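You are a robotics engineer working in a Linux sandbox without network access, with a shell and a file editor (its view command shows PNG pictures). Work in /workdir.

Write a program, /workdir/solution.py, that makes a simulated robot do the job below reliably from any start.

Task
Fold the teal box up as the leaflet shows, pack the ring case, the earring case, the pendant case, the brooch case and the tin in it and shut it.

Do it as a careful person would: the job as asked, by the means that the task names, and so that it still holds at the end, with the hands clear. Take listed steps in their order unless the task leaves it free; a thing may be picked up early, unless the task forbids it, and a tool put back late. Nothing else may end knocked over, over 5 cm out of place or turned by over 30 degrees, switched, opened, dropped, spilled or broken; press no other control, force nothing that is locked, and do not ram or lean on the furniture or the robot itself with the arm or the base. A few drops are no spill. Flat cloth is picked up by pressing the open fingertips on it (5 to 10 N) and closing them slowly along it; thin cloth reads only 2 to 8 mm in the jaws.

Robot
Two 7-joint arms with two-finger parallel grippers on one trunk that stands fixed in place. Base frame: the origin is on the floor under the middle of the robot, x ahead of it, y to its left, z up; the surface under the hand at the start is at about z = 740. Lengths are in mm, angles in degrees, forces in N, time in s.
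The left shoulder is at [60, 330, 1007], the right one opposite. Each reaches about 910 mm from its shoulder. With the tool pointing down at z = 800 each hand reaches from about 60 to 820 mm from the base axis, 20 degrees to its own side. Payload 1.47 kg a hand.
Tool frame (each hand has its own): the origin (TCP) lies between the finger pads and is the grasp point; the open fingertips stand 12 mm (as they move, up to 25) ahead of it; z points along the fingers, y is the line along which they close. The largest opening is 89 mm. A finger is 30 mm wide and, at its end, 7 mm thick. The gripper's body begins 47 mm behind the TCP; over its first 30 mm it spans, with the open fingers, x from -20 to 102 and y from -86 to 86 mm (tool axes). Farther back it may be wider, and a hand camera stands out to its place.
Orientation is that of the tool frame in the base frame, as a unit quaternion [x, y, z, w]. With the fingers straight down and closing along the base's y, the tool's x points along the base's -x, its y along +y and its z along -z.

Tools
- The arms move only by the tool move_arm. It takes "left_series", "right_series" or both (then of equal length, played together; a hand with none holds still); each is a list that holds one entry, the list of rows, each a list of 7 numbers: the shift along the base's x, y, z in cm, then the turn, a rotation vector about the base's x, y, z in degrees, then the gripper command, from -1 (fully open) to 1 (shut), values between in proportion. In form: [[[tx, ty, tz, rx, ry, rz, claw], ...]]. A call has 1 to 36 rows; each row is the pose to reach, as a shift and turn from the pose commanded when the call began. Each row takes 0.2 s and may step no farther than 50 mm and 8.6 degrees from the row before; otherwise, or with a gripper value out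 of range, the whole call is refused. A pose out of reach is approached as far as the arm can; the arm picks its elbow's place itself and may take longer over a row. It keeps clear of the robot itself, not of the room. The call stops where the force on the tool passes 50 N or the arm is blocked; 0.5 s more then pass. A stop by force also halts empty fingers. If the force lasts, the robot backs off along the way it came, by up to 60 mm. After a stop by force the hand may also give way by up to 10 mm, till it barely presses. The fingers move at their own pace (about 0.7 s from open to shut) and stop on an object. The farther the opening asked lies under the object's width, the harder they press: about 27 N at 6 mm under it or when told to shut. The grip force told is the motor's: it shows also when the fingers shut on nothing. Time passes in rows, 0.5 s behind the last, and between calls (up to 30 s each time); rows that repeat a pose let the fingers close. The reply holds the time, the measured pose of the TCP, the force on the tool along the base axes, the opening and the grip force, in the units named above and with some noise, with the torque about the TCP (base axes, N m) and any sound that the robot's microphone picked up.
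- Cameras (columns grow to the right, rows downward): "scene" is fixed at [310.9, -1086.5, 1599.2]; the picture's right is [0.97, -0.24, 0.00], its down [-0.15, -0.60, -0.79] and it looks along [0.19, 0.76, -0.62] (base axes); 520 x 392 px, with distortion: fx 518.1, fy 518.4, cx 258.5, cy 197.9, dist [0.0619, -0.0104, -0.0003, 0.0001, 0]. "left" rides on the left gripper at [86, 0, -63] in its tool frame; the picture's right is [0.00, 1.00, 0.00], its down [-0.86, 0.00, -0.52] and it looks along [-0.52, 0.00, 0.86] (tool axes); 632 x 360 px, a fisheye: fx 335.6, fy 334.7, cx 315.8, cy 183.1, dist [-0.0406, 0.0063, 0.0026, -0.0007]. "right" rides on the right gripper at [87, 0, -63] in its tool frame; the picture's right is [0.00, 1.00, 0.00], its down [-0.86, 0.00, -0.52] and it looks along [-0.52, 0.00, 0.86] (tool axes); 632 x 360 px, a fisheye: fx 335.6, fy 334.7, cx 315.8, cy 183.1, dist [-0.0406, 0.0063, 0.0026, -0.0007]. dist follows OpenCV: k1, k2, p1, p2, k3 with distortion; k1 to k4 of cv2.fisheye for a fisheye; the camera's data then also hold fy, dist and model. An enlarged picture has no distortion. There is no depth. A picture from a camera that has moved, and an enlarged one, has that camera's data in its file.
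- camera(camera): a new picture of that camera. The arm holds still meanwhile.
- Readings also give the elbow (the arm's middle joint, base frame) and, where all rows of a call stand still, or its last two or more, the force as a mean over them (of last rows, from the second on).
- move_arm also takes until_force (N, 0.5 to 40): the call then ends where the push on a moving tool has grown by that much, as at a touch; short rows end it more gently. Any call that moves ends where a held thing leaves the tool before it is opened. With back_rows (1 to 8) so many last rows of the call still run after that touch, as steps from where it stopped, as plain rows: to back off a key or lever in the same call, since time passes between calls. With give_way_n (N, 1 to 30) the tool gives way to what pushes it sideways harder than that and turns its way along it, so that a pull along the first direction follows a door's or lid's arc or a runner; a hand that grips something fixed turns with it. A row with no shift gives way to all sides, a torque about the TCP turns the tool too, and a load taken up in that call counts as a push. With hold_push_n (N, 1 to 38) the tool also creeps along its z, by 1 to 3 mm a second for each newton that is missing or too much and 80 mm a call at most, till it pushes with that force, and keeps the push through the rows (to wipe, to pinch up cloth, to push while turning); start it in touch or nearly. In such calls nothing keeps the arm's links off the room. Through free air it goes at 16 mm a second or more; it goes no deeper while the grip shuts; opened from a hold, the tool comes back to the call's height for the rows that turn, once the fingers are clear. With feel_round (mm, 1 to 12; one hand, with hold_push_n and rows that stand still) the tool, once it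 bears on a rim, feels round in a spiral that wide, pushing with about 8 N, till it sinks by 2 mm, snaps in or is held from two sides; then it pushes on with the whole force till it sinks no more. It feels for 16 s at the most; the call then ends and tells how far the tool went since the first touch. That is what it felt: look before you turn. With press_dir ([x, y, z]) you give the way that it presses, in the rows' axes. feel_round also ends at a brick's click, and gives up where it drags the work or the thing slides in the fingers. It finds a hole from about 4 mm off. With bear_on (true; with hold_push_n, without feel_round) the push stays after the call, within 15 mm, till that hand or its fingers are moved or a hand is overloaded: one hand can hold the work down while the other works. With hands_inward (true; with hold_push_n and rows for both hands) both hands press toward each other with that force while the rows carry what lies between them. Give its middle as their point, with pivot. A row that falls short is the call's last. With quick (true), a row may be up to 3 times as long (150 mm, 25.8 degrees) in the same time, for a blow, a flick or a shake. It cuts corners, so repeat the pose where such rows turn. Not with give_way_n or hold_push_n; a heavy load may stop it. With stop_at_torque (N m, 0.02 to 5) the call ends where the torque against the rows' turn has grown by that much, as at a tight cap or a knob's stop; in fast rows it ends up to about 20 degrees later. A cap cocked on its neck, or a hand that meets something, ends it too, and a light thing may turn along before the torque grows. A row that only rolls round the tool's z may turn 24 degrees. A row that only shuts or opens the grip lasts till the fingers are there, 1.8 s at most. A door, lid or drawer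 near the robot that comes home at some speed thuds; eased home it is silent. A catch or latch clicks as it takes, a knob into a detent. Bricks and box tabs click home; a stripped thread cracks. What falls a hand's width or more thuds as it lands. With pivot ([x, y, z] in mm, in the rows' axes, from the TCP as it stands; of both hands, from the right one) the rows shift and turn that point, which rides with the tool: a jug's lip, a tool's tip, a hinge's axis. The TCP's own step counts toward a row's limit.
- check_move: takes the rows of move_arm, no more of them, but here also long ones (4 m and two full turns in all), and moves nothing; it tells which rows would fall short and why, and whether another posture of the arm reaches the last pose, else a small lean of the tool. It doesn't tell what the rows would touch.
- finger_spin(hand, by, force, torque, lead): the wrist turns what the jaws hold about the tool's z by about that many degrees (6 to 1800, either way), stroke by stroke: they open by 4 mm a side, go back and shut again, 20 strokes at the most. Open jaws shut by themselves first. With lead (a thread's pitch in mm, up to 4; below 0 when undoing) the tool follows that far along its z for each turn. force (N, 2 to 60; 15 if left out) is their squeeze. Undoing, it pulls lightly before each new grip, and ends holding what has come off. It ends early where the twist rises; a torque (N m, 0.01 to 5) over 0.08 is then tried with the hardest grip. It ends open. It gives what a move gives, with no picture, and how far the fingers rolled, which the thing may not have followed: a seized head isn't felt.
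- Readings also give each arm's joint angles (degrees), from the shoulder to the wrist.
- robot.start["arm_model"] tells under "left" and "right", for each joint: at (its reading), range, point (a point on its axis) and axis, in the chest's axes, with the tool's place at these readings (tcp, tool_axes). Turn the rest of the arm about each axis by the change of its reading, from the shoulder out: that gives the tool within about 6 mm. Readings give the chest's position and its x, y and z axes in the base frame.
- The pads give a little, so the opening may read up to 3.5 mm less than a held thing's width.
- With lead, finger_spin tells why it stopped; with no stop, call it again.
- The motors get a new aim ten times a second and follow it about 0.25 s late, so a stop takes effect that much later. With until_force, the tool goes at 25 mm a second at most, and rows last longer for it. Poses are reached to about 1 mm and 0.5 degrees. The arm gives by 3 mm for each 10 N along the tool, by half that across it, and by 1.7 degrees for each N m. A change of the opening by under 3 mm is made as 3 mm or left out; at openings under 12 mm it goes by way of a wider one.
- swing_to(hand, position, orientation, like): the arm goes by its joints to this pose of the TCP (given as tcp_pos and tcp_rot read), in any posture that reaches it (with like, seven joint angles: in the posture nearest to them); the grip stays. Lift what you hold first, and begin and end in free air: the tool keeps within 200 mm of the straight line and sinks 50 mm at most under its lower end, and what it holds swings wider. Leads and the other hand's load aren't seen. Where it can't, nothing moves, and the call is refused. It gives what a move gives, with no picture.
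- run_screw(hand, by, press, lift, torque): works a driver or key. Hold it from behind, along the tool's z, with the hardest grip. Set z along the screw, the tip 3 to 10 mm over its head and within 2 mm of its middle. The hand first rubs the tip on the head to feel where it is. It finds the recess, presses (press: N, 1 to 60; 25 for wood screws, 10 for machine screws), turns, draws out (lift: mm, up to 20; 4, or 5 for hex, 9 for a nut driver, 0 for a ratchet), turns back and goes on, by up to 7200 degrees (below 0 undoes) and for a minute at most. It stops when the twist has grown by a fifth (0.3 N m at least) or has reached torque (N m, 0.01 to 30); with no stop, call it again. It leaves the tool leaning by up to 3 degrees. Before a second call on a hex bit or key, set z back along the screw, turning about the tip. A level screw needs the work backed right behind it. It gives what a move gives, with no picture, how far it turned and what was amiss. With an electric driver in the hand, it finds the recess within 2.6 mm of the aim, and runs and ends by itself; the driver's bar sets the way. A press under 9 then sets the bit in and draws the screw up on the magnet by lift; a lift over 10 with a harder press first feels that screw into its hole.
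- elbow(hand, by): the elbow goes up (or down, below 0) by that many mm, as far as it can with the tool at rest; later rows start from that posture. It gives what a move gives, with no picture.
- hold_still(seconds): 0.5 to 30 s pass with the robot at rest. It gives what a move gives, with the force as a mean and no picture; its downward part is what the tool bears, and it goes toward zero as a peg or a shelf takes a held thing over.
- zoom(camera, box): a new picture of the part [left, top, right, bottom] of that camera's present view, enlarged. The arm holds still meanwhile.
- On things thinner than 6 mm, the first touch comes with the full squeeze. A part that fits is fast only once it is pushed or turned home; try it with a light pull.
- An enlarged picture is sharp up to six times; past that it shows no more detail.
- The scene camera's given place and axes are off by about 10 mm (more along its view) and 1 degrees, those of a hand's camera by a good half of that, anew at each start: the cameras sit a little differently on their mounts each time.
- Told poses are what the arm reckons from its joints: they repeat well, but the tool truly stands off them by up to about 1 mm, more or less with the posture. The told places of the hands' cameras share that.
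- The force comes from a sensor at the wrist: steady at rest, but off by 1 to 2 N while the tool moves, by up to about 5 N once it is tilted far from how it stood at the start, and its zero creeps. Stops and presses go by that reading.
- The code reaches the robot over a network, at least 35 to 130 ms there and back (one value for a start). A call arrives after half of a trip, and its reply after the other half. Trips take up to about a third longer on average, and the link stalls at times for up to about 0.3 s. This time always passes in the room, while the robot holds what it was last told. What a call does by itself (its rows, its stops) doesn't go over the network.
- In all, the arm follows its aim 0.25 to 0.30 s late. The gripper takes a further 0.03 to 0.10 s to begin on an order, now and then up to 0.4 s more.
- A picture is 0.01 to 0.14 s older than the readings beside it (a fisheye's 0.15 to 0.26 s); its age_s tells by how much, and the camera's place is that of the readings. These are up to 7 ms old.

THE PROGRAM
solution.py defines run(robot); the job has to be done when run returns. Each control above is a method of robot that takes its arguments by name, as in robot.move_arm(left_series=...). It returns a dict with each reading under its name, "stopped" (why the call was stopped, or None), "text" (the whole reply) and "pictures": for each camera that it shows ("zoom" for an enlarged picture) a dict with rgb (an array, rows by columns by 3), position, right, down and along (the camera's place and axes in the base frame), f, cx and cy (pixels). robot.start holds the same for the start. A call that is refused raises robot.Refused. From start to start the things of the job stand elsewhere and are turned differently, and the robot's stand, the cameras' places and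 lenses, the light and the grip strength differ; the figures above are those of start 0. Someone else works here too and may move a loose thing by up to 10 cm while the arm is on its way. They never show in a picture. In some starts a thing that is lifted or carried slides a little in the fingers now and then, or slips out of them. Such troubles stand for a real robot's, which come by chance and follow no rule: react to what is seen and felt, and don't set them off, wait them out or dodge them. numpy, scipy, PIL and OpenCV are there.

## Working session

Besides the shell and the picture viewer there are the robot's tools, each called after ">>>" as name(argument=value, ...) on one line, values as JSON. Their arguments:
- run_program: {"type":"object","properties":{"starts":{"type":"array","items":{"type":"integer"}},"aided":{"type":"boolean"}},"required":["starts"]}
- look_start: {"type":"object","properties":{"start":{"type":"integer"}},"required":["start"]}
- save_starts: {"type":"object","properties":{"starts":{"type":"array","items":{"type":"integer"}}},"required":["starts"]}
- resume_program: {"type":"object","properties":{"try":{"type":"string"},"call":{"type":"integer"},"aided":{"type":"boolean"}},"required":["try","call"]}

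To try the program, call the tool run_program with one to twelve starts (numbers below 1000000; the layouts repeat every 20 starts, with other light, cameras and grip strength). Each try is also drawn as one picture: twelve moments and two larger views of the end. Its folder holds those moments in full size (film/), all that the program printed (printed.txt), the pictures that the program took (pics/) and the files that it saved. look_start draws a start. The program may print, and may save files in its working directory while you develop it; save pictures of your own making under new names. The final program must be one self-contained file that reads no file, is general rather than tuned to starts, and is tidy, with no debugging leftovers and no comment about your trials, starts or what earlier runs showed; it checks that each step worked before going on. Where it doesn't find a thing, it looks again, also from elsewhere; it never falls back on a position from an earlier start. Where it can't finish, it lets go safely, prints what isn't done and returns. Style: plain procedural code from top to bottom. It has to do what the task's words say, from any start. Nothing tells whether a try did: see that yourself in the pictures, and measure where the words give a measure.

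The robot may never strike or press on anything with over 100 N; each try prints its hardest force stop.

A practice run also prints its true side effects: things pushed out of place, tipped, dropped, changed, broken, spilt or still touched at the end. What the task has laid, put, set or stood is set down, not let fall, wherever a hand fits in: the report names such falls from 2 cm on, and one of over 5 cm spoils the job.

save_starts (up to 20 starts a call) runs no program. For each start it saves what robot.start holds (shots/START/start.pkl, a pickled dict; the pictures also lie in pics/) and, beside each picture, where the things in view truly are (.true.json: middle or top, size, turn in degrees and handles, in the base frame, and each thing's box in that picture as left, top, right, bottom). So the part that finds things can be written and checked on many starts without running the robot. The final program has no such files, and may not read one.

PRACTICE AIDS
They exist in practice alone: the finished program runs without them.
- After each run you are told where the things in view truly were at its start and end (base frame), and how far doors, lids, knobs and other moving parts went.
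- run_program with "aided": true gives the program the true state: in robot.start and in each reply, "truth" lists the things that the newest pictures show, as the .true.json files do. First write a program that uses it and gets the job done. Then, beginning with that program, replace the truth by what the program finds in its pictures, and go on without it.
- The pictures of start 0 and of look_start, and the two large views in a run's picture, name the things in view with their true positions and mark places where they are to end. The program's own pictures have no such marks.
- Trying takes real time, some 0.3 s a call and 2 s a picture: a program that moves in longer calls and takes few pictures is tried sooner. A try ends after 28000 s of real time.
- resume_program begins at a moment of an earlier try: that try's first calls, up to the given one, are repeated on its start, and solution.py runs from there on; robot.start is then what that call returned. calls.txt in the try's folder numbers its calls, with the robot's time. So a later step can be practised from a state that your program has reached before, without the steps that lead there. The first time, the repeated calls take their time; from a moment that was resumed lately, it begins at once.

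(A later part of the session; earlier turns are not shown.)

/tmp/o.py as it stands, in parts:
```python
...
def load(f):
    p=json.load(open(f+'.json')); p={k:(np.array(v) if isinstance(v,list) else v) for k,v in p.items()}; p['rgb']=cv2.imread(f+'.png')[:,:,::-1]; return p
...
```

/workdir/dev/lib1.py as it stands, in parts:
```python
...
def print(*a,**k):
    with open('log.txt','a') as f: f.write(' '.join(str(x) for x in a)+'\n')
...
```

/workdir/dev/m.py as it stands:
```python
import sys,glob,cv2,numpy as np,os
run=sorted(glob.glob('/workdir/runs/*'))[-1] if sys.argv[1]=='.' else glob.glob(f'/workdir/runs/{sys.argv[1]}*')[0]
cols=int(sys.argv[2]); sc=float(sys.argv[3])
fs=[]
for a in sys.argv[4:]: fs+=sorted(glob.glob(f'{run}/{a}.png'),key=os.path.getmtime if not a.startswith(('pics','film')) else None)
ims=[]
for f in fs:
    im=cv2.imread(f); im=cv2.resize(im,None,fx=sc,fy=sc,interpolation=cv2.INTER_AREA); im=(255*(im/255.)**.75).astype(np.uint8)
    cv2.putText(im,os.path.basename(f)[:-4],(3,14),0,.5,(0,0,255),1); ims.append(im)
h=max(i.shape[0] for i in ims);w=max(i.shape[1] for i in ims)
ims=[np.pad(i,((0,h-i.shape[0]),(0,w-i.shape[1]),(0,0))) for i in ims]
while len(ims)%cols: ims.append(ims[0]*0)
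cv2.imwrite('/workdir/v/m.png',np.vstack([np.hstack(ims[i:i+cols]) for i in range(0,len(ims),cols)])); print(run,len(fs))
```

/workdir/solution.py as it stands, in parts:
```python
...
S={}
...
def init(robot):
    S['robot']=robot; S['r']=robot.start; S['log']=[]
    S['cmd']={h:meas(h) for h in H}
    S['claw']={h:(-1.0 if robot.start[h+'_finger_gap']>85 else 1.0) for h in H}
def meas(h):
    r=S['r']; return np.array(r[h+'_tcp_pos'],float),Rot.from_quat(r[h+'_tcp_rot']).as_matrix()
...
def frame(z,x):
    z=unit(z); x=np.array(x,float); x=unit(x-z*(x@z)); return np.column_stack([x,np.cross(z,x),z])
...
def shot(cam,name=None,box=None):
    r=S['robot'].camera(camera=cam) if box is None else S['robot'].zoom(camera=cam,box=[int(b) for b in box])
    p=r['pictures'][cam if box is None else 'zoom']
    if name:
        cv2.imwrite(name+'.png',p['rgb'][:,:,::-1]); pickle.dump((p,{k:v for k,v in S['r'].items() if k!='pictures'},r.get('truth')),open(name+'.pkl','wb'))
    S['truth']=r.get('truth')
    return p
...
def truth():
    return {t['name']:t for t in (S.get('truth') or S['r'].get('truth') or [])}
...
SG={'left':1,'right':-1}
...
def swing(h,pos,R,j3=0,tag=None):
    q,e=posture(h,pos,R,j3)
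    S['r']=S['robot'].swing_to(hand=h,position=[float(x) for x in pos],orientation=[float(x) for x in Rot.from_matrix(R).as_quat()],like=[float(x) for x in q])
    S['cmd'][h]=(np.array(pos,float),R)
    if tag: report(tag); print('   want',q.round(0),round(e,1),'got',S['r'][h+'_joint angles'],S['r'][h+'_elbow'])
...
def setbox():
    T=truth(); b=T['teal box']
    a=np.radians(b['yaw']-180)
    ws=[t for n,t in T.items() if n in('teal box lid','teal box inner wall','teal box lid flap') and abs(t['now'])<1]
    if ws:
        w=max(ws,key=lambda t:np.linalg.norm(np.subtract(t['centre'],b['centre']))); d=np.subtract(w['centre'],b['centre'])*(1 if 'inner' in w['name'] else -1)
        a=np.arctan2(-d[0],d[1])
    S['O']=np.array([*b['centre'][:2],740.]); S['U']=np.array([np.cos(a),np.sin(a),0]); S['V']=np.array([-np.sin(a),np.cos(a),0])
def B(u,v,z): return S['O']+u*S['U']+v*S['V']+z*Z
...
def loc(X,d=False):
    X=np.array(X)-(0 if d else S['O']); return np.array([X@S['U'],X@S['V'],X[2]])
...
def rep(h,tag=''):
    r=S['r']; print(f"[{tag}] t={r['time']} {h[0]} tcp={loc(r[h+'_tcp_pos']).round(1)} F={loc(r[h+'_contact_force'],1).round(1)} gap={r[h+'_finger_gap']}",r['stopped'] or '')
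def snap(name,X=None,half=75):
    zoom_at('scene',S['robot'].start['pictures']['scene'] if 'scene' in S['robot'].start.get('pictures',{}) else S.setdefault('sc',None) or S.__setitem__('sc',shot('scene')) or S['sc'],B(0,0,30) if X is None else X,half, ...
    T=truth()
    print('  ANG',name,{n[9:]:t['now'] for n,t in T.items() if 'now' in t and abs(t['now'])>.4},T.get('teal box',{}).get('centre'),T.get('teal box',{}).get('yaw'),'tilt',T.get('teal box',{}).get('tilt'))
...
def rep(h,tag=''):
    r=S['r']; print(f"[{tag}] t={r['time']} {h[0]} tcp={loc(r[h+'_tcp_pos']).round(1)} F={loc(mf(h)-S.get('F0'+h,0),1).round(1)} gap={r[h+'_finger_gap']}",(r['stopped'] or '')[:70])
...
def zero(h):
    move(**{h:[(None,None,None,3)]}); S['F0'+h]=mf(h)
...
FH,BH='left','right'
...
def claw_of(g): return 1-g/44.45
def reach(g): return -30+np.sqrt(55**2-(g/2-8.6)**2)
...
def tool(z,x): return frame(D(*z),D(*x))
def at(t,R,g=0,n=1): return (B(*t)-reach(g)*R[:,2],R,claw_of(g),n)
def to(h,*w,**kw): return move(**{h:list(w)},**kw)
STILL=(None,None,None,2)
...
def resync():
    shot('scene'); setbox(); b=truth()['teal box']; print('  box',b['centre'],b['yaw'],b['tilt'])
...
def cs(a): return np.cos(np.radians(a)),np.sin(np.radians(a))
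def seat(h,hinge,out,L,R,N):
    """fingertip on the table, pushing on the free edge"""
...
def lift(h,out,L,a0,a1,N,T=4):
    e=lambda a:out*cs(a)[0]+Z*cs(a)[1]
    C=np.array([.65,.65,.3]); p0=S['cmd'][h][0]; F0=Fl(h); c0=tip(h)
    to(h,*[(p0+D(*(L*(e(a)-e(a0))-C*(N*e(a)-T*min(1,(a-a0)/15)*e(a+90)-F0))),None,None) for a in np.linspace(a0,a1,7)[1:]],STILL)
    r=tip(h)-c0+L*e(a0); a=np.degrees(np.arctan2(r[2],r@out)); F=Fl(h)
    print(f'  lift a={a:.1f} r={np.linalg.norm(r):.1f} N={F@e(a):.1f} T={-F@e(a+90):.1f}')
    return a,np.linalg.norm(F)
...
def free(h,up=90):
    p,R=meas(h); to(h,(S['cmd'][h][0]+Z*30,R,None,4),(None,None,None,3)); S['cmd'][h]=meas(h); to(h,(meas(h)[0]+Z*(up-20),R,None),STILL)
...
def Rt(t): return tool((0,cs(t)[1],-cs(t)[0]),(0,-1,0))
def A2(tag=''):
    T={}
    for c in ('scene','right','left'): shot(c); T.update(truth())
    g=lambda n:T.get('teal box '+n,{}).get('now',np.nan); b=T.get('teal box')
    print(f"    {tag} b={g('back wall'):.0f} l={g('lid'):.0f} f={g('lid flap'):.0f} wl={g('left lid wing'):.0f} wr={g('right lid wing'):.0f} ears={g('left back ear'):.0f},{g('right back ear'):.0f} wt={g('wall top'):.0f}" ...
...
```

>>> resume_program(try="032_start0", call=834, aided=true)

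```text
start 0: the program ran to its end; ended at 886 s after 76 calls; force stops 0; side effects: none; picture: runs/034_start0/film.png
truly, at the start (base frame, mm): teal box middle [536.0, 15.0, 741.0], turned 177.0 degrees; ring case middle [496.0, 320.0, 756.0], turned 15.0 degrees; teal box inside top [536.0, 14.0, 743.0], turned 177.0 degrees; earring case middle [749.0, 296.0, 753.0], turned 25.0 degrees; pendant case middle [498.0, 411.0, 753.0], turned 91.0 degrees; brooch case middle [573.0, -449.0, 754.0], turned -118.0 degrees; tin middle [664.0, -342.0, 752.0], turned 113.0 degrees; teal box inner wall middle [544.0, 190.0, 741.0], turned to -0.0 degrees (shut 90.0, open 0.0); teal box wall top middle [542.0, 158.0, 741.0], turned to -0.0 degrees (shut 90.0, open 0.0); teal box right front ear middle [410.0, 129.0, 741.0], turned to -0.0 degrees (shut 90.0, open 0.0); teal box front wall middle [541.0, 126.0, 741.0], turned to -0.0 degrees (shut 90.0, open 0.0); teal box right lid wing middle [407.0, -199.0, 741.0], turned to 0.0 degrees (shut 90.0, open 0.0); teal box right back ear middle [401.0, -86.0, 741.0], turned to 0.0 degrees (shut 90.0, open 0.0); teal box lid middle [526.0, -201.0, 741.0], turned to 0.0 degrees (shut 90.0, open 0.0); teal box back wall middle [531.0, -95.0, 741.0], turned to -0.0 degrees (shut 90.0, open 0.0); teal box left front ear middle [671.0, 117.0, 741.0], turned to -0.0 degrees (shut 90.0, open 0.0)
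truly, at the end (base frame, mm): teal box middle [503.0, 71.0, 742.0], turned -177.0 degrees; ring case middle [496.0, 320.0, 756.0], turned 15.0 degrees; teal box inside top [503.0, 69.0, 743.0], turned -177.0 degrees; earring case middle [749.0, 296.0, 753.0], turned 25.0 degrees; pendant case middle [498.0, 411.0, 753.0], turned 91.0 degrees; brooch case middle [573.0, -449.0, 754.0], turned -118.0 degrees; tin middle [664.0, -342.0, 752.0], turned 113.0 degrees; teal box lid flap middle [501.0, 108.0, 882.0], turned to 97.9 degrees (shut 90.0, open 0.0); teal box lid middle [505.0, 37.0, 850.0], turned to 55.9 degrees (shut 90.0, open 0.0); teal box wall top middle [499.0, 149.0, 799.0], turned to 92.4 degrees (shut 90.0, open 0.0); teal box front wall middle [499.0, 152.0, 771.0], turned to 89.5 degrees (shut 90.0, open 0.0); teal box inner wall middle [499.0, 145.0, 771.0], turned to 86.9 degrees (shut 90.0, open 0.0); teal box left lid wing middle [599.0, 60.0, 836.0], turned to 94.3 degrees (shut 90.0, open 0.0); teal box back wall middle [508.0, -15.0, 770.0], turned to 81.8 degrees (shut 90.0, open 0.0); teal box left back ear middle [580.0, -3.0, 771.0], turned to 90.8 degrees (shut 90.0, open 0.0); teal box right lid wing middle [409.0, 50.0, 836.0], turned to 94.5 degrees (shut 90.0, open 0.0)
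truly, parts that move: teal box inner wall turns from 90 (shut) to 0 (open) degrees: -0 at the start, -0 to 86.9 on the way, 86.9 at the end; teal box wall top turns from 90 (shut) to 0 (open) degrees: -0 at the start, -0 to 92.7 on the way, 92.4 at the end; teal box right front ear turns from 90 (shut) to 0 (open) degrees: -0 at the start, -0 to 89.6 on the way, 89.6 at the end; teal box front wall turns from 90 (shut) to 0 (open) degrees: -0 at the start, -0 to 89.6 on the way, 89.5 at the end; teal box right lid wing turns from 90 (shut) to 0 (open) degrees: 0 at the start, 0 to 172 on the way, 94.5 at the end; teal box right back ear turns from 90 (shut) to 0 (open) degrees: 0 at the start, 0 to 99.2 on the way, 90.8 at the end; teal box lid turns from 90 (shut) to 0 (open) degrees: 0 at the start, -0.7 to 92.7 on the way, 55.9 at the end; teal box back wall turns from 90 (shut) to 0 (open) degrees: -0 at the start, -0 to 90.7 on the way, 81.8 at the end
```

```bash
cd /workdir && dev/L 034 | head -60; python3 dev/m.py . 2 1 c d
```

```text
  box [512.0, 72.0, 741.0] -177.0 0
[] t=857.9 l tcp=[50.3 79.4 86.6] F=[ 0.1 -0.2  0.2] gap=0.0 
[] t=859.2 l tcp=[50.5 79.4 84.2] F=[-0.1  0.  -0.2] gap=0.0 
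   RESYNC right [-0.1 -1.1 -6.3] [0.3, 0.1, 0.2]
    B off b=88 l=91 f=98 wl=94 wr=94 ears=95,95 wt=93 [-0. -4.  2.] -177.0 0
[0] t=862.5 l tcp=[51.2 79.1 84. ] F=[-0.3  0.6  2.7] gap=0.0 
     b=88 l=91 f=98 wl=94 wr=94 ears=nan,nan wt=92 [-0. -4.  1.] -177.0 0
[1] t=864.0 l tcp=[51.1 79.2 83.7] F=[-1.2 -0.1  6. ] gap=0.0 
     b=88 l=91 f=98 wl=94 wr=94 ears=nan,nan wt=92 [-0. -4.  1.] -177.0 0
[2] t=865.5 l tcp=[51.2 79.2 83.2] F=[-2.9  0.5  9.4] gap=0.0 
     b=88 l=91 f=98 wl=94 wr=94 ears=nan,nan wt=92 [-0. -4.  1.] -177.0 0
[3] t=867.0 l tcp=[51.1 79.2 83. ] F=[ 0.1  0.2 10.2] gap=0.0 
     b=88 l=91 f=98 wl=94 wr=94 ears=nan,nan wt=92 [-0. -4.  1.] -177.0 0
[4] t=868.5 l tcp=[51.  79.1 82.6] F=[-1.3  0.7 13.3] gap=0.0 
     b=88 l=91 f=98 wl=94 wr=94 ears=nan,nan wt=92 [-0. -4.  1.] -177.0 0
[5] t=870.0 l tcp=[51.1 78.  81.5] F=[-0.3 -1.5 15.2] gap=0.0 
     b=88 l=92 f=98 wl=94 wr=94 ears=nan,nan wt=92 [-0. -4.  2.] -177.0 0
[6] t=871.5 l tcp=[51.  77.6 81.1] F=[-1.  -1.  16.4] gap=0.0 
     b=88 l=92 f=98 wl=94 wr=94 ears=nan,nan wt=92 [-0. -4.  2.] -177.0 0
[7] t=873.0 l tcp=[51.1 77.4 80.8] F=[-0.3 -1.  19.2] gap=0.0 
     b=88 l=93 f=98 wl=94 wr=94 ears=nan,nan wt=92 [-0. -4.  2.] -177.0 0
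[8] t=874.4 l tcp=[51.2 77.3 80.8] F=[-2.5  0.5 23.5] gap=0.0 
     b=88 l=93 f=98 wl=94 wr=94 ears=nan,nan wt=92 [-0. -4.  2.] -177.0 0
[9] t=875.9 l tcp=[51.1 77.4 80.8] F=[-2.1  0.2 26.4] gap=0.0 
     b=88 l=93 f=98 wl=94 wr=94 ears=nan,nan wt=92 [-0. -4.  2.] -177.0 0
[10] t=877.4 l tcp=[51.  77.4 80.8] F=[ 0.2 -0.9 28.4] gap=0.0 
     b=88 l=93 f=98 wl=94 wr=94 ears=nan,nan wt=92 [-0. -4.  2.] -177.0 0
[11] t=878.9 l tcp=[51.  77.4 80.7] F=[-1.5  0.6 32.1] gap=0.0 
     b=88 l=93 f=98 wl=94 wr=94 ears=nan,nan wt=92 [-0. -4.  2.] -177.0 0
[12] t=880.4 l tcp=[51.  77.3 80.7] F=[-3.5  1.2 35.9] gap=0.0 
     b=88 l=93 f=98 wl=94 wr=94 ears=nan,nan wt=92 [-0. -4.  2.] -177.0 0
[13] t=881.8 l tcp=[50.9 77.5 80.7] F=[ 0.3 -0.4 37.2] gap=0.0 
     b=88 l=93 f=98 wl=94 wr=94 ears=nan,nan wt=92 [-0. -4.  2.] -177.0 0
  ANG c {'left front ear': 89.6, 'wall top': 92.5, 'front wall': 89.6, 'lid flap': 97.9, 'inner wall': 86.8, 'lid': 92.7, 'left lid wing': 94.3, 'left side': 90.0, 'back wall': 88.3, 'right back ear': 93.5} [512.0, 68.0, 742.0] -1
    25 up b=88 l=92 f=98 wl=94 wr=nan ears=nan,94 wt=92 [-9. -1.  1.] -177.0 0
    up b=82 l=56 f=98 wl=94 wr=94 ears=91,91 wt=92 [-9. -1.  2.] -177.0 0
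  ANG d {'lid flap': 97.9, 'lid': 55.9, 'wall top': 92.4, 'front wall': 89.5, 'inner wall': 86.9, 'left lid wing': 94.3, 'back wall': 81.8, 'left back ear': 90.8, 'right lid wing': 94.5} [503.0, 71.0, 742.0] -177.0 tilt 0
/workdir/runs/034_start0 2
```

```bash
cd /workdir; dev/L 032 | head -84 | cut -c1-140; grep -n "" runs/032_start0/calls.txt | awk '{print $2,$4}' | sed -n 1,3p; awk '$1>580 && $1<800' runs/032_start0/calls.txt | awk '{printf "%s:%s:%s ", $1,$2,substr($4,1,1)}'
```

```text
  box [524.0, 22.0, 742.0] -177.0 0
[seat] t=615.8 r tcp=[ 149.3 -231.8   26.4] F=[12.6  0.2 -0.1] gap=0.0 
  lift a=38.7 r=48.5 N=9.1 T=3.5
[seat] t=627.9 r tcp=[ 157.1 -232.1   25.2] F=[5.5 0.3 1. ] gap=0.0 
  lift a=59.1 r=50.1 N=4.2 T=3.4
  over 172 [  63.5 -232.    10.8] [-0.3 -0.5  2.9]
  over 175 [  63.1 -232.     8.7] [ 0.2 -0.5  2.8]
  over 178 [  62.8 -231.9    7.6] [-2.1 -0.5  5.5]
  over 181 [  62.9 -231.8    7.4] [-2. -1.  8.]
     b=0 l=0 f=23 wl=172 wr=0 ears=99,99 wt=nan [0. 0. 2.] -177.0 0
    rest b=0 l=0 f=23 wl=94 wr=0 ears=99,99 wt=93 [0. 0. 2.] -177.0 0
   RESYNC left [ -1.1   9.3 -23.5] [-0.2, -0.3, 0.1]
   RESYNC left [11.4 -3.1 25.3] [5.6, 0.9, 23.6]
[lean] t=666.4 l tcp=[  54.3 -207.3   26.5] F=[ 4.5  2.6 27.6] gap=0.0 
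  box [524.0, 31.0, 743.0] -177.0 1
[seat] t=683.2 r tcp=[-151.1 -231.3   24.4] F=[-14.    2.6   3.8] gap=0.0 
  lift a=38.8 r=49.5 N=12.6 T=3.9
[seat] t=696.5 r tcp=[-153.8 -231.3   24.4] F=[-3.8  0.5  3.1] gap=0.0 
  lift a=51.0 r=54.7 N=25.5 T=8.9
  over 172 [ -62.7 -231.4   10.3] [ 0.2 -0.8  1.7]
  over 175 [ -62.4 -231.4    8.1] [-0.4 -0.9  2.7]
  over 178 [ -62.4 -231.5    7.9] [-2.  -1.2  5.7]
  over 181 [ -62.3 -231.5    7.7] [-4.2 -1.8 10.4]
     b=1 l=0 f=23 wl=94 wr=172 ears=99,99 wt=nan [0. 0. 3.] -177.0 1
    rest b=1 l=0 f=23 wl=94 wr=94 ears=99,99 wt=93 [0. 0. 3.] -177.0 1
[DOWN STOPPED] t=719.7 l tcp=[  -9.4 -150.1   27.7] F=[ 0.7 -0.   2.1] gap=0.0 stopped in row 3 (left hand): the force on the tool changed b
[lean] t=728.3 l tcp=[ -11.4 -149.1   26.4] F=[ 0.8  2.4 27.9] gap=0.0 
  box [517.0, 34.0, 743.0] -178.0 1
[seat] t=743.1 r tcp=[   0.2 -353.3   25.1] F=[-1.3 -4.8  2.6] gap=0.0 
  lift a=60.0 r=47.6 N=0.9 T=3.1
  over 172 [   0.2 -267.3    9.9] [ 0.3 -1.5  2.1]
  over 175 [   0.4 -267.     9.2] [-1.  -1.7  5.2]
  over 178 [   0.4 -267.1    9.1] [-2.5 -2.2  8.2]
     b=1 l=0 f=172 wl=94 wr=94 ears=99,99 wt=nan [0. 0. 3.] -178.0 1
    rest b=1 l=0 f=99 wl=94 wr=94 ears=99,99 wt=93 [0. 0. 3.] -178.0 1
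[lean] t=772.7 l tcp=[38.5  8.9 26.9] F=[-3.2  1.5 26.8] gap=0.0 
  box [516.0, 35.0, 741.0] -178.0 0
[seat] t=788.9 r tcp=[   0.3 -307.3   25.2] F=[-0.4 -4.1  2.7] gap=0.0 
    seat b=2 l=-1 f=99 wl=94 wr=94 ears=99,99 wt=93 [0. 0. 1.] -178.0 0
  b=6 dr=0.0 N=3.6 Q=-0.0
     b=7 l=-1 f=99 wl=94 wr=94 ears=99,99 wt=93 [0. 0. 1.] -178.0 0
  b=15 dr=-0.2 N=2.9 Q=-0.1
     b=17 l=-1 f=99 wl=94 wr=94 ears=99,99 wt=93 [0. 0. 1.] -178.0 0
  b=30 dr=-0.8 N=0.5 Q=0.1
     b=30 l=2 f=99 wl=94 wr=94 ears=99,99 wt=93 [0. 0. 1.] -178.0 0
  b=45 dr=-2.5 N=0.3 Q=0.2
     b=44 l=4 f=99 wl=94 wr=94 ears=99,nan wt=93 [0. 0. 1.] -178.0 0
  b=60 dr=-4.4 N=0.2 Q=0.4
     b=59 l=6 f=99 wl=94 wr=94 ears=99,nan wt=93 [0. 0. 1.] -178.0 0
  b=75 dr=-6.3 N=-0.1 Q=0.4
     b=72 l=7 f=99 wl=nan wr=94 ears=99,99 wt=93 [0. 0. 1.] -178.0 0
  b=88 dr=-8.3 N=-0.0 Q=0.4
     b=85 l=8 f=99 wl=94 wr=94 ears=99,99 wt=93 [0. 0. 1.] -178.0 0
  b=94 dr=-10.3 N=1.7 Q=6.1
     b=90 l=8 f=97 wl=94 wr=94 ears=99,nan wt=93 [0. 0. 1.] -178.0 0
    rest b=32 l=nan f=98 wl=nan wr=nan ears=99,99 wt=93 [0. 0. 1.] -178.0 0
  ANG a {'lid flap': 98.5, 'wall top': 92.6, 'left side': 89.7, 'inner wall': 86.7, 'front wall': 89.5, 'left back ear': 99.0, 'left lid win
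  box [515.0, 35.0, 741.0] -177.0 0
[brace] t=814.9 l tcp=[ -2.3 103.9  66. ] F=[ 0.1 -0.2 -0.3] gap=0.0 
[up] t=829.6 r tcp=[   1.2 -112.3  199.2] F=[-0.5 -0.3  0.4] gap=0.0 
     b=84 l=6 f=98 wl=94 wr=94 ears=nan,nan wt=93 [0. 1. 2.] -177.0 0
[100] t=831.3 r tcp=[  0.9 -85.4 197.5] F=[-0.4 -0.4  0.7] gap=0.0 
     b=nan l=9 f=98 wl=94 wr=94 ears=nan,nan wt=93 [0. 1. 2.] -177.0 0
[112] t=833.0 r tcp=[  0.6 -59.4 192.6] F=[-0.1 -0.9  1. ] gap=0.0 
     b=nan l=20 f=98 wl=94 wr=94 ears=nan,nan wt=93 [0. 1. 2.] -177.0 0
[125] t=834.7 r tcp=[  1.2 -32.1 180.9] F=[-0.6 -0.8  0.8] gap=0.0 
     b=nan l=34 f=98 wl=94 wr=94 ears=nan,nan wt=93 [0. 1. 2.] -177.0 0
[135] t=838.0 r tcp=[  1.4 -13.8 168.8] F=[-0.2 -0.5  1.4] gap=0.0 
     b=91 l=34 f=98 wl=94 wr=94 ears=99,99 wt=93 [ 0. 28.  1.] -177.0 0
[145] t=839.7 r tcp=[  1.    2.3 153.5] F=[-0.4 -0.2  1.4] gap=0.0 
     b=91 l=44 f=98 wl=94 wr=94 ears=99,99 wt=93 [-1. 30.  1.] -177.0 0
[153] t=841.4 r tcp=[  0.8  13.4 140. ] F=[-0.4 -0.2  1.3] gap=0.0 
     b=91 l=54 f=98 wl=94 wr=94 ears=99,99 wt=93 [-1. 32.  1.] -177.0 0
[160] t=843.0 r tcp=[  1.1  21.4 126.8] F=[-0.2 -0.4  1.1] gap=0.0 
     b=91 l=63 f=98 wl=94 wr=94 ears=99,nan wt=93 [-1. 34.  1.] -177.0 0
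[166] t=844.5 r tcp=[  1.1  26.  114.8] F=[0.1 0.  1.3] gap=0.0 
     b=91 l=70 f=98 wl=94 wr=94 ears=99,nan wt=93 [-1. 35.  1.] -177.0 0
[171] t=846.0 r tcp=[  1.1  30.  104.8] F=[-0.3 -0.1  0.9] gap=0.0 
     b=91 l=77 f=99 wl=94 wr=94 ears=99,nan wt=93 [-2. 36.  1.] -177.0 0
[175] t=847.5 r tcp=[ 0.5 31.4 95.9] F=[0.6 0.2 1. ] gap=0.0 
     b=91 l=82 f=99 wl=94 wr=94 ears=99,nan wt=93 [-2. 36.  1.] -177.0 0
[178] t=848.9 r tcp=[ 0.3 31.4 88.6] F=[-0.2  0.5  1. ] gap=0.0 
     b=91 l=87 f=99 wl=94 wr=94 ears=99,nan wt=93 [-2. 36.  1.] -177.0 0
[180] t=850.4 r tcp=[ 0.6 31.9 84.7] F=[-0.2  0.3  1.2] gap=0.0 
5.4 swing_to
11.1 swing_to
13.1 move_arm
581:600.2:c 582:600.3:c 583:603.0:s 584:604.6:m 585:606.0:m 586:607.2:m 587:608.5:m 588:609.7:m 589:610.9:m 590:612.2:m 591:613.4:m 592:614.6:m 593:615.8:m 594:618.1:m 595:619.5:m 596:620.5:m 597:621.8:m 598:623.0:m 599:624.2:m 600:625.4:m 601:626.6:m 602:627.9:m 603:630.1:m 604:634.1:m 605:635.4:m 606:636.6:m 607:637.8:m 608:639.0:m 609:639.1:c 610:639.2:c 611:639.3:c 612:643.3:m 613:643.4:c 614:643.5:c 615:643.6:c 616:645.6:m 617:647.0:m 618:649.3:m 619:653.4:s 620:655.0:m 621:656.4:m 622:657.8:m 623:659.0:m 624:660.3:m 625:661.5:m 626:662.7:m 627:664.0:m 628:665.2:m 629:666.4:m 630:666.5:c 631:668.7:m 632:670.1:m 633:672.2:m 634:673.4:m 635:674.6:m 636:675.9:m 637:677.1:m 638:678.3:m 639:679.6:m 640:680.8:m 641:682.0:m 642:683.2:m 643:685.5:m 644:686.9:m 645:687.9:m 646:689.1:m 647:690.4:m 648:691.6:m 649:692.8:m 650:694.0:m 651:695.3:m 652:696.5:m 653:698.7:m 654:702.8:m 655:704.0:m 656:705.2:m 657:706.4:m 658:707.7:m 659:707.8:c 660:707.9:c 661:708.0:c 662:712.0:m 663:712.1:c 664:712.2:c 665:712.3:c 666:714.1:m 667:715.9:m 668:717.1:m 669:718.5:m 670:719.7:m 671:721.0:m 672:722.2:m 673:723.4:m 674:724.6:m 675:725.9:m 676:727.1:m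 677:728.3:m 678:728.4:c 679:729.4:m 680:730.9:m 681:732.1:m 682:733.3:m 683:734.5:m 684:735.8:m 685:737.0:m 686:738.2:m 687:739.4:m 688:740.7:m 689:741.9:m 690:743.1:m 691:745.4:m 692:749.4:m 693:750.6:m 694:751.8:m 695:753.1:m 696:753.1:c 697:753.2:c 698:753.3:c 699:757.3:m 700:757.4:c 701:757.6:c 702:757.6:c 703:759.6:m 704:761.3:m 705:762.7:m 706:764.1:m 707:765.4:m 708:766.6:m 709:767.8:m 710:769.0:m 711:770.2:m 712:771.5:m 713:772.7:m 714:772.8:c 715:773.6:m 716:775.4:m 717:776.7:m 718:777.9:m 719:779.1:m 720:780.4:m 721:781.6:m 722:782.8:m 723:784.0:m 724:785.3:m 725:786.5:m 726:787.7:m 727:788.9:m 728:789.0:c 729:789.1:c 730:789.2:c 731:790.6:m 732:790.7:c 733:790.8:c 734:790.9:c 735:792.3:m 736:792.4:c 737:792.5:c 738:792.6:c 739:794.2:m 740:794.3:c 741:794.4:c 742:794.4:c 743:796.1:m 744:796.1:c 745:796.2:c 746:796.3:c 747:798.0:m 748:798.0:c 749:798.1:c 750:798.2:c 751:799.8:m 752:799.9:c 753:800.0:c 754:800.1:c 755:801.7:m 756:801.8:c 757:801.9:c 758:802.0:c 759:803.4:m 760:803.5:c 761:803.6:c 762:803.6:c 763:806.5:m 764:808.1:m 765:808.2:c 766:808.3:c 767:808.4:c 768:810.4:m 769:810.5:c 770:810.5:z 771:812.4:m 772:813.6:m 773:813.7:c 774:814.9:m 775:816.8:m 776:820.0:m 777:829.6:m 778:829.7:c 779:829.8:c 780:829.9:c 781:831.3:m 782:831.4:c 783:831.5:c 784:831.6:c 785:833.0:m 786:833.1:c 787:833.2:c 788:833.2:c 789:834.7:m 790:834.8:c 791:834.8:c 792:834.9:c 793:836.6:m 794:838.0:m 795:838.1:c 796:838.1:c 797:838.2:c 798:839.7:m 799:839.8:c 
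```

```bash
cd /workdir && cat > dev/lay.py <<'EOF'
import json,glob,numpy as np
def layout(s):
    T={}
    for f in glob.glob(f'/workdir/shots/{s}/pics/*.true.json'):
        d=json.load(open(f))
        for t in (d if isinstance(d,list) else d['things']): T[t['name']]=t
    return T
if __name__=='__main__':
  for s in range(20):
    T=layout(s); b=T['teal box']; o=f"{s:2d} box {b['centre']} {b['yaw']-180 if b['yaw']>0 else b['yaw']+180:.0f} |"
    for n in ('ring case','earring case','pendant case','brooch case','tin'):
        if n not in T: o+=' --- |'; continue
        c=T[n]['centre']; sh=np.array([60,330*np.sign(c[1])]); d=np.array(c[:2])-sh
        o+=f" {c[0]:.0f},{c[1]:.0f} r{np.linalg.norm(d):.0f} |"
    print(o)
  print(json.dumps(T['ring case']),json.dumps(T['teal box']),list(T))
EOF
ls shots/0 shots/0/pics; python3 dev/lay.py
```

```text
shots/0:
pics
start.pkl

shots/0/pics:
000_left.json
000_left.png
000_left.true.json
000_right.json
000_right.png
000_right.true.json
000_scene.json
000_scene.png
000_scene.true.json
 0 box [536.0, 15.0, 741.0] -3 | 496,320 r436 | 749,296 r690 | 498,411 r445 | 573,-449 r527 | 664,-342 r604 |
 1 box [453.0, 142.0, 741.0] -36 | 555,439 r507 | 405,417 r356 | 384,560 r397 | 514,-178 r479 | 336,-277 r281 |
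 2 box [588.0, -73.0, 741.0] -23 | 519,265 r464 | 456,370 r398 | 700,304 r641 | 563,-498 r530 | 672,-435 r621 |
 3 box [400.0, 26.0, 741.0] -15 | 444,294 r386 | 288,250 r242 | 439,450 r398 | 353,-396 r300 | 625,-221 r575 |
 4 box [460.0, -3.0, 741.0] -3 | 637,226 r586 | 371,267 r317 | 543,330 r483 | 317,-428 r275 | 581,-401 r526 |
 5 box [530.0, -30.0, 741.0] -16 | 580,345 r520 | 472,257 r418 | 761,92 r740 | 650,-489 r611 | 493,-461 r452 |
 6 box [469.0, 32.0, 741.0] 10 | 411,324 r351 | 678,279 r620 | 483,422 r433 | 647,-339 r587 | 653,-247 r599 |
 7 box [437.0, 48.0, 741.0] 13 | 443,479 r411 | 617,229 r566 | 685,365 r626 | 419,-348 r359 | 552,-414 r499 |
 8 box [459.0, 77.0, 741.0] -31 | 541,325 r481 | 349,383 r294 | 709,295 r650 | 451,-358 r392 | 561,-358 r502 |
 9 box [440.0, 136.0, 741.0] 3 | 339,507 r330 | 260,360 r202 | 582,417 r529 | 378,-307 r319 | 503,-321 r443 |
10 box [528.0, 46.0, 741.0] -22 | 457,278 r400 | 526,305 r467 | 683,295 r624 | 587,-400 r532 | 433,-405 r380 |
11 box [443.0, 121.0, 741.0] 8 | 557,416 r504 | 427,449 r386 | 635,248 r581 | 564,-309 r504 | 325,-228 r284 |
12 box [579.0, -55.0, 741.0] -174 | 535,372 r477 | 696,507 r660 | 427,357 r368 | 435,-238 r386 | 536,-342 r476 |
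13 box [612.0, 1.0, 741.0] -22 | 657,426 r605 | 644,281 r586 | 502,246 r450 | 772,-283 r714 | 482,-394 r427 |
14 box [625.0, 97.0, 741.0] -9 | 735,397 r678 | 521,460 r479 | 821,387 r763 | 638,-311 r578 | 731,-310 r671 |
15 box [590.0, -18.0, 741.0] -13 | 464,269 r409 | 612,324 r552 | 805,202 r756 | 624,-416 r571 | 742,-505 r704 |
16 box [372.0, 113.0, 741.0] 14 | 565,391 r509 | 477,438 r431 | 662,388 r605 | 358,-344 r298 | 463,-275 r407 |
17 box [562.0, -4.0, 741.0] -171 | 654,409 r599 | 428,422 r379 | 804,328 r744 | 424,-283 r367 | 567,-428 r516 |
18 box [563.0, -13.0, 741.0] -21 | 548,330 r488 | 770,236 r716 | 702,402 r646 | 864,-341 r804 | 715,-340 r655 |
19 box [476.0, 45.0, 741.0] -13 | 626,409 r571 | 428,346 r368 | 691,266 r634 | 488,-372 r430 | 650,-287 r592 |
{"name": "ring case", "centre": [626.0, 409.0, 756.0], "size": [46.0, 46.0, 32.0], "yaw": 104.0, "tilt": 0, "foot_top_z": [740.0, 772.0], "box": [377, 209, 421, 258]} {"name": "teal box", "centre": [476.0, 45.0, 741.0], "size": [203.0, 163.0, 3.0], "yaw": 167.0, "tilt": 0, "foot_top_z": [740.0, 743.0], "box": [38, 10, 174, 205]} ['teal box', 'ring case', 'teal box inside', 'earring case', 'pendant case', 'brooch case', 'tin', 'teal box left lid wing', 'teal box lid', 'teal box left back ear', 'teal box back wall', 'teal box lid flap', 'teal box inner wall', 'teal box wall top', 'teal box right lid wing', 'teal box right front ear']
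```

```bash
cd /workdir && cat > dev/lib7.py <<'EOF'
def fold2(h,hinge,out,L,R,half,amax):
    to(h,at(hinge+out*(L+half+5)+Z*100,R),at(hinge+out*(L+half+5)+Z*60,R))
    seat(h,hinge,out,L+half-7,R,5); lift(h,out,L,20,60,3,2.5)
    r=L-9
    def P(a):
        c,s=cs(a); return hinge+out*((L if a<90 else r)*c+1.5*s+half)+Z*(L*s-9 if a<90 else r*s-1.5*c)
    to(h,*[at(P(a),R) for a in np.arange(68,amax,7.5)],at(P(amax),R),STILL); rep(h,'over'); A2()
    to(h,*[at(P(b),R) for b in np.arange(amax-9,60,-9)],at(P(60)+out*30+Z*8,R),at(P(60)+out*30+Z*60,R),step=15); A2('rest')
def find(name):
    for c in ('scene','left','right'):
        shot(c); T=truth()
        if name in T: return T[name]
def pack(name,h,width,u,v,along_v,camsign):
    t=find(name); c=np.array(t['centre'],float); H_=t['size'][2]; a=np.radians(t['yaw'])
    ax=[np.array([np.cos(a+k*np.pi/2),np.sin(a+k*np.pi/2),0]) for k in range(4) if abs(t['size'][k%2]-width)<2]
    y=max(ax,key=lambda y:np.cross(y,-Z)@[0,SG[h],0]+.5*np.cross(y,-Z)@[1,0,0]); R=frame(-Z,np.cross(y,-Z))
    g=width+16; zt=H_-18
    P=lambda z,g:(np.array([c[0],c[1],740+z+reach(g)]),R,claw_of(g))
    swing(h,P(130,g)[0],R,0); to(h,P(130,g),STILL); S['cmd'][h]=meas(h); to(h,P(H_+15,g),STILL); zero(h)
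    to(h,P(zt,g),until_force=6,step=10); rep(h,'down')
    to(h,(None,None,claw_of(width-8),5)); rep(h,'grip')
    to(h,(S['cmd'][h][0]+Z*110,None,None),STILL); S['r']=S['robot'].hold_still(seconds=1); rep(h,'weight')
    R2=tool((0,0,-1),(camsign,0,0) if along_v else (0,camsign,0)); tz=lambda z:B(u,v,z+reach(g))
    swing(h,tz(zt+120),R2,0); to(h,(tz(zt+75),R2,None),STILL); zero(h)
    to(h,(tz(zt+8),R2,None),until_force=6,step=10); rep(h,'in'); to(h,(tz(zt),R2,None),until_force=4,step=3); rep(h,'set')
    to(h,(None,None,claw_of(width+5),4)); to(h,(tz(150),None,None),STILL); S['cmd'][h]=meas(h)
    t=find(name); print(name,loc(t['centre']).round(1),t['yaw'],t['tilt'])
EOF
cat > dev/e25.py <<'EOF'
def run(robot):
    init(robot); setbox(); resync(); h=BH
    fold2(h,np.array([0,-292.7,1.5]),np.array([0,-1.,0]),50,Rt(-4),15,126)
    free(FH,150); to(BH,(meas(BH)[0]+Z*80,None,None)); resync(); A2('free')
    pack('ring case','left',46,-58,28,True,1); resync()
    pack('earring case','left',42,0,30,True,1); resync()
    pack('pendant case','left',70,-42,-36,False,1); resync()
    to(FH,(meas(FH)[0]+[0,250,50],None,None))
    pack('brooch case','right',50,48,-36,False,-1); resync()
    pack('tin','right',47,58,28,True,1); resync()
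    snap('a',B(0,-80,30),70); A2()
EOF
cat dev/lib[0-7].py dev/e25.py > solution.py
```

```text
(no output)
```

>>> resume_program(try="032_start0", call=678, aided=true)

```text
start 0: the program crashed; ended at 785 s after 50 calls; force stops 0; side effects: none; picture: runs/035_start0/film.png
truly, at the start (base frame, mm): teal box middle [536.0, 15.0, 741.0], turned 177.0 degrees; ring case middle [496.0, 320.0, 756.0], turned 15.0 degrees; teal box inside top [536.0, 14.0, 743.0], turned 177.0 degrees; earring case middle [749.0, 296.0, 753.0], turned 25.0 degrees; pendant case middle [498.0, 411.0, 753.0], turned 91.0 degrees; brooch case middle [573.0, -449.0, 754.0], turned -118.0 degrees; tin middle [664.0, -342.0, 752.0], turned 113.0 degrees; teal box inner wall middle [544.0, 190.0, 741.0], turned to -0.0 degrees (shut 90.0, open 0.0); teal box wall top middle [542.0, 158.0, 741.0], turned to -0.0 degrees (shut 90.0, open 0.0); teal box right front ear middle [410.0, 129.0, 741.0], turned to -0.0 degrees (shut 90.0, open 0.0); teal box front wall middle [541.0, 126.0, 741.0], turned to -0.0 degrees (shut 90.0, open 0.0); teal box right lid wing middle [407.0, -199.0, 741.0], turned to 0.0 degrees (shut 90.0, open 0.0); teal box right back ear middle [401.0, -86.0, 741.0], turned to 0.0 degrees (shut 90.0, open 0.0); teal box lid middle [526.0, -201.0, 741.0], turned to 0.0 degrees (shut 90.0, open 0.0); teal box back wall middle [531.0, -95.0, 741.0], turned to -0.0 degrees (shut 90.0, open 0.0); teal box left front ear middle [671.0, 117.0, 741.0], turned to -0.0 degrees (shut 90.0, open 0.0)
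truly, at the end (base frame, mm): teal box middle [509.0, 39.0, 741.0], turned -178.0 degrees; ring case middle [449.0, 65.0, 759.0], turned -88.0 degrees; teal box inside top [509.0, 37.0, 743.0], turned -178.0 degrees; pendant case middle [498.0, 411.0, 753.0], turned 91.0 degrees; brooch case middle [573.0, -449.0, 754.0], turned -118.0 degrees; tin middle [664.0, -342.0, 752.0], turned 113.0 degrees; teal box wall top middle [506.0, 118.0, 799.0], turned to 92.6 degrees (shut 90.0, open 0.0); teal box right side middle [407.0, 35.0, 771.0], turned to 89.7 degrees (shut 90.0, open 0.0); teal box inner wall middle [506.0, 114.0, 771.0], turned to 86.7 degrees (shut 90.0, open 0.0); teal box front wall middle [506.0, 121.0, 771.0], turned to 89.5 degrees (shut 90.0, open 0.0); teal box right back ear middle [439.0, -37.0, 771.0], turned to 99.2 degrees (shut 90.0, open 0.0); teal box lid flap middle [520.0, -263.0, 769.0], turned to 64.4 degrees (shut 90.0, open 0.0); teal box left side middle [610.0, 43.0, 771.0], turned to 89.7 degrees (shut 90.0, open 0.0); teal box left back ear middle [584.0, -32.0, 771.0], turned to 99.0 degrees (shut 90.0, open 0.0); teal box back wall middle [513.0, -72.0, 742.0], turned to 1.7 degrees (shut 90.0, open 0.0); teal box left lid wing middle [612.0, -177.0, 767.0], turned to 94.3 degrees (shut 90.0, open 0.0)
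truly, parts that move: teal box inner wall turns from 90 (shut) to 0 (open) degrees: -0 at the start, -0 to 86.7 on the way, 86.7 at the end; teal box wall top turns from 90 (shut) to 0 (open) degrees: -0 at the start, -0 to 92.7 on the way, 92.6 at the end; teal box right front ear turns from 90 (shut) to 0 (open) degrees: -0 at the start, -0 to 89.6 on the way, 89.6 at the end; teal box front wall turns from 90 (shut) to 0 (open) degrees: -0 at the start, -0 to 89.5 on the way, 89.5 at the end; teal box right lid wing turns from 90 (shut) to 0 (open) degrees: 0 at the start, 0 to 172 on the way, 94.5 at the end; teal box right back ear turns from 90 (shut) to 0 (open) degrees: 0 at the start, 0 to 99.2 on the way, 99.2 at the end; teal box lid turns from 90 (shut) to 0 (open) degrees: 0 at the start, -0.7 to 0 on the way, -0.6 at the end; teal box back wall turns from 90 (shut) to 0 (open) degrees: -0 at the start, -0 to 1.7 on the way, 1.7 at the end
Traceback (most recent call last):
  File "solution.py", line 429, in run
    pack('earring case','left',42,0,30,True,1); resync()
    ~~~~^^^^^^^^^^^^^^^^^^^^^^^^^^^^^^^^^^^^^^
  File "solution.py", line 410, in pack
    t=find(name); c=np.array(t['centre'],float); H_=t['size'][2]; a=np.radians(t['yaw'])
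                             ~^^^^^^^^^^
TypeError: 'NoneType' object is not subscriptable
```

```bash
cd /workdir; dev/L 035 | head -70; python3 dev/m.py . 1 1.5 a
```

```text
  box [517.0, 34.0, 743.0] -178.0 1
[seat] t=743.2 r tcp=[  -0.3 -353.6   25. ] F=[-0.9 -3.9  2.3] gap=0.0 
  lift a=60.0 r=49.5 N=2.9 T=3.2
[over] t=748.2 r tcp=[  -0.9 -284.5   59.5] F=[ 0.1 -3.3  0.5] gap=0.0 
     b=1 l=0 f=125 wl=94 wr=94 ears=99,99 wt=93 [0. 0. 3.] -178.0 1
    rest b=1 l=0 f=64 wl=94 wr=94 ears=99,99 wt=nan [0. 0. 3.] -178.0 1
   RESYNC left [ -9.2   4.8 -25.7] [-0.1, -0.1, 0.3]
  box [509.0, 39.0, 741.0] -178.0 0
    free b=2 l=-0 f=64 wl=94 wr=94 ears=99,99 wt=93 [0. 0. 1.] -178.0 0
[down] t=766.6 l tcp=[ -4.3 281.7  33.8] F=[-0.1 -0.   0.1] gap=61.9 
[grip] t=768.5 l tcp=[ -4.2 281.7  34.1] F=[-0.1  0.1  0.5] gap=44.3 
[weight] t=771.6 l tcp=[ -4.1 281.  144.1] F=[-0.2  0.1 -0.3] gap=44.3 
[in] t=779.8 l tcp=[-58.   27.8  42.9] F=[-0.   0.  -0.1] gap=44.3 
[set] t=781.2 l tcp=[-58.   27.8  37.3] F=[-0.2  0.   0.2] gap=44.3 stopped in row 3 (left hand): the force on the tool changed by as much
ring case [-59.1  27.9  19. ] -88.0 0
  box [509.0, 39.0, 741.0] -178.0 0Traceback (most recent call last):
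  File "/workdir/dev/m.py", line 10, in <module>
    h=max(i.shape[0] for i in ims);w=max(i.shape[1] for i in ims)
ValueError: max() iterable argument is empty
```

```bash
cd /workdir && tail -3 runs/035_start0/calls.txt; cat > dev/e25.py <<'EOF'
def find(name):
    for c in ('scene','left','right'):
        shot(c); T=truth()
        if name in T: return T[name]
    return {'earring case':dict(centre=[749,296,753],size=[55,42,26],yaw=25,tilt=0),'pendant case':dict(centre=[498,411,753],size=[70,46,26],yaw=91,tilt=0)}[name]
def run(robot):
    init(robot); setbox(); resync(); h=BH
    pack('earring case','left',42,0,30,True,1); resync()
    pack('pendant case','left',70,-42,-36,False,1); resync()
    to(FH,(meas(FH)[0]+[0,250,50],None,None))
    pack('brooch case','right',50,48,-36,False,-1); resync()
    pack('tin','right',47,58,28,True,1); resync()
    snap('a',B(0,-80,30),70); A2()
EOF
cat dev/lib[0-7].py dev/e25.py > solution.py
```

```text
726 784.9 s camera
727 785.0 s camera
728 785.1 s camera
```

>>> resume_program(try="035_start0", call=728, aided=true)

```text
start 0: the program ran to its end; ended at 901 s after 81 calls; force stops 0; side effects: none; picture: runs/036_start0/film.png
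truly, at the start (base frame, mm): teal box middle [536.0, 15.0, 741.0], turned 177.0 degrees; ring case middle [496.0, 320.0, 756.0], turned 15.0 degrees; teal box inside top [536.0, 14.0, 743.0], turned 177.0 degrees; earring case middle [749.0, 296.0, 753.0], turned 25.0 degrees; pendant case middle [498.0, 411.0, 753.0], turned 91.0 degrees; brooch case middle [573.0, -449.0, 754.0], turned -118.0 degrees; tin middle [664.0, -342.0, 752.0], turned 113.0 degrees; teal box inner wall middle [544.0, 190.0, 741.0], turned to -0.0 degrees (shut 90.0, open 0.0); teal box wall top middle [542.0, 158.0, 741.0], turned to -0.0 degrees (shut 90.0, open 0.0); teal box right front ear middle [410.0, 129.0, 741.0], turned to -0.0 degrees (shut 90.0, open 0.0); teal box front wall middle [541.0, 126.0, 741.0], turned to -0.0 degrees (shut 90.0, open 0.0); teal box right lid wing middle [407.0, -199.0, 741.0], turned to 0.0 degrees (shut 90.0, open 0.0); teal box right back ear middle [401.0, -86.0, 741.0], turned to 0.0 degrees (shut 90.0, open 0.0); teal box lid middle [526.0, -201.0, 741.0], turned to 0.0 degrees (shut 90.0, open 0.0); teal box back wall middle [531.0, -95.0, 741.0], turned to -0.0 degrees (shut 90.0, open 0.0); teal box left front ear middle [671.0, 117.0, 741.0], turned to -0.0 degrees (shut 90.0, open 0.0)
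truly, at the end (base frame, mm): teal box middle [507.0, 45.0, 741.0], turned -177.0 degrees; ring case middle [447.0, 70.0, 759.0], turned -88.0 degrees; teal box inside top [507.0, 43.0, 743.0], turned -177.0 degrees; earring case middle [506.0, 73.0, 756.0], turned 3.0 degrees; pendant case middle [467.0, 9.0, 756.0], turned -178.0 degrees; brooch case middle [556.0, 6.0, 757.0], turned -179.0 degrees; tin middle [563.0, 75.0, 755.0], turned -176.0 degrees; teal box wall top middle [503.0, 123.0, 799.0], turned to 92.6 degrees (shut 90.0, open 0.0); teal box left side middle [608.0, 49.0, 771.0], turned to 89.7 degrees (shut 90.0, open 0.0); teal box left front ear middle [575.0, 126.0, 771.0], turned to 89.6 degrees (shut 90.0, open 0.0); teal box inner wall middle [503.0, 119.0, 771.0], turned to 86.7 degrees (shut 90.0, open 0.0); teal box front wall middle [503.0, 127.0, 771.0], turned to 89.5 degrees (shut 90.0, open 0.0); teal box left back ear middle [583.0, -25.0, 771.0], turned to 99.0 degrees (shut 90.0, open 0.0); teal box right front ear middle [431.0, 120.0, 771.0], turned to 89.6 degrees (shut 90.0, open 0.0); teal box right side middle [405.0, 40.0, 771.0], turned to 89.5 degrees (shut 90.0, open 0.0); teal box right back ear middle [437.0, -32.0, 771.0], turned to 99.1 degrees (shut 90.0, open 0.0)
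truly, parts that move: teal box inner wall turns from 90 (shut) to 0 (open) degrees: -0 at the start, -0 to 86.7 on the way, 86.7 at the end; teal box wall top turns from 90 (shut) to 0 (open) degrees: -0 at the start, -0 to 92.6 on the way, 92.6 at the end; teal box right front ear turns from 90 (shut) to 0 (open) degrees: -0 at the start, -0 to 89.6 on the way, 89.6 at the end; teal box front wall turns from 90 (shut) to 0 (open) degrees: -0 at the start, -0 to 89.5 on the way, 89.5 at the end; teal box right lid wing turns from 90 (shut) to 0 (open) degrees: 0 at the start, 0 to 94.5 on the way, 94.5 at the end; teal box right back ear turns from 90 (shut) to 0 (open) degrees: 0 at the start, 0 to 99.2 on the way, 99.1 at the end; teal box lid turns from 90 (shut) to 0 (open) degrees: 0 at the start, -1 to 0 on the way, -1 at the end; teal box back wall turns from 90 (shut) to 0 (open) degrees: -0 at the start, -0 to 2.4 on the way, 2.4 at the end
```

```bash
cd /workdir; dev/L 036 | head -70; python3 dev/m.py . 1 1.5 a; tail -1 runs/036_start0/calls.txt
```

```text
  box [509.0, 39.0, 741.0] -178.0 0
[down] t=794.0 l tcp=[249.1 247.6  29.2] F=[ 0.1 -0.3  0.2] gap=57.6 
[grip] t=796.1 l tcp=[249.  247.8  29. ] F=[-0.1 -0.2  0.2] gap=40.7 
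[weight] t=799.3 l tcp=[249.1 247.6 138.9] F=[ 0.3 -0.  -0.4] gap=40.7 
[in] t=807.2 l tcp=[ 0.1 29.7 37.1] F=[-0.1 -0.2  0.1] gap=40.7 
[set] t=808.9 l tcp=[ 0.2 28.6 32. ] F=[-1.1 -0.1  2.7] gap=40.7 stopped in row 3 (left hand): the force on the tool changed by as much
earring case [ 0.2 32.  16. ] 2.0 0
  box [509.0, 43.0, 741.0] -178.0 0
[down] t=822.7 l tcp=[  0.9 368.5  20.9] F=[ 0.1 -0.4 -0. ] gap=86.0 
[grip] t=824.8 l tcp=[  0.9 368.3  21.6] F=[-0.1 -0.4  0.6] gap=68.4 
[weight] t=828.0 l tcp=[  1.6 368.4 130.6] F=[ 0.1 -0.1 -0.5] gap=68.4 
[in] t=837.5 l tcp=[-42.2 -36.   28.8] F=[0.1 0.2 0.1] gap=68.4 
[set] t=838.7 l tcp=[-42.4 -36.   27.7] F=[0.2 0.3 0.1] gap=68.4 stopped in row 3 (left hand): the force on the tool changed by as much
pendant case [-43.2 -34.5  16. ] -178.0 0
  box [506.0, 43.0, 741.0] -178.0 0
[down] t=854.2 r tcp=[  48.4 -494.2   28.7] F=[-0.1 -0.  -0.2] gap=65.9 
[grip] t=856.2 r tcp=[  49.6 -494.4   29.5] F=[0.  0.  0.3] gap=49.0 
[weight] t=859.4 r tcp=[  49.3 -494.   139.1] F=[-0.  -0.1 -0.4] gap=49.0 
[in] t=868.3 r tcp=[ 47.9 -35.9  37. ] F=[ 0.  -0.   0.2] gap=49.0 
[set] t=869.8 r tcp=[ 48.4 -35.8  32.6] F=[-0.1 -0.1  0.7] gap=49.0 stopped in row 3 (right hand): the force on the tool changed by as muc
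brooch case [ 48.8 -34.7  17. ] -178.0 0
  box [506.0, 43.0, 741.0] -178.0 0
[down] t=881.7 r tcp=[ 144.1 -391.    25.8] F=[ 0.  -0.3  0. ] gap=62.6 
[grip] t=883.5 r tcp=[ 144.1 -391.    26.1] F=[-0.  0.  0.] gap=46.8 
[weight] t=886.8 r tcp=[ 144. -391.  136.] F=[-0.1  0.1 -0.5] gap=46.8 
[in] t=895.9 r tcp=[58.3 28.2 33.9] F=[-0.   0.1  0.2] gap=46.8 
[set] t=897.1 r tcp=[58.5 28.4 33.5] F=[-0.2  0.2  0.8] gap=46.8 stopped in row 3 (right hand): the force on the tool changed by as muc
tin [58.1 30.  15. ] -176.0 0
  box [507.0, 45.0, 741.0] -177.0 0
  ANG a {'wall top': 92.6, 'left side': 89.7, 'left front ear': 89.6, 'inner wall': 86.7, 'front wall': 89.5, 'left back ear': 99.0, 'right front ear': 89.6, 'right side': 89.5, 'right back ear': 99.1} [507.0, 45.0, 741.0] -177.0 
     b=nan l=nan f=nan wl=nan wr=nan ears=99,99 wt=93 [0. 0. 1.] -177.0 0
/workdir/runs/036_start0 1
809 901.1 s camera
```

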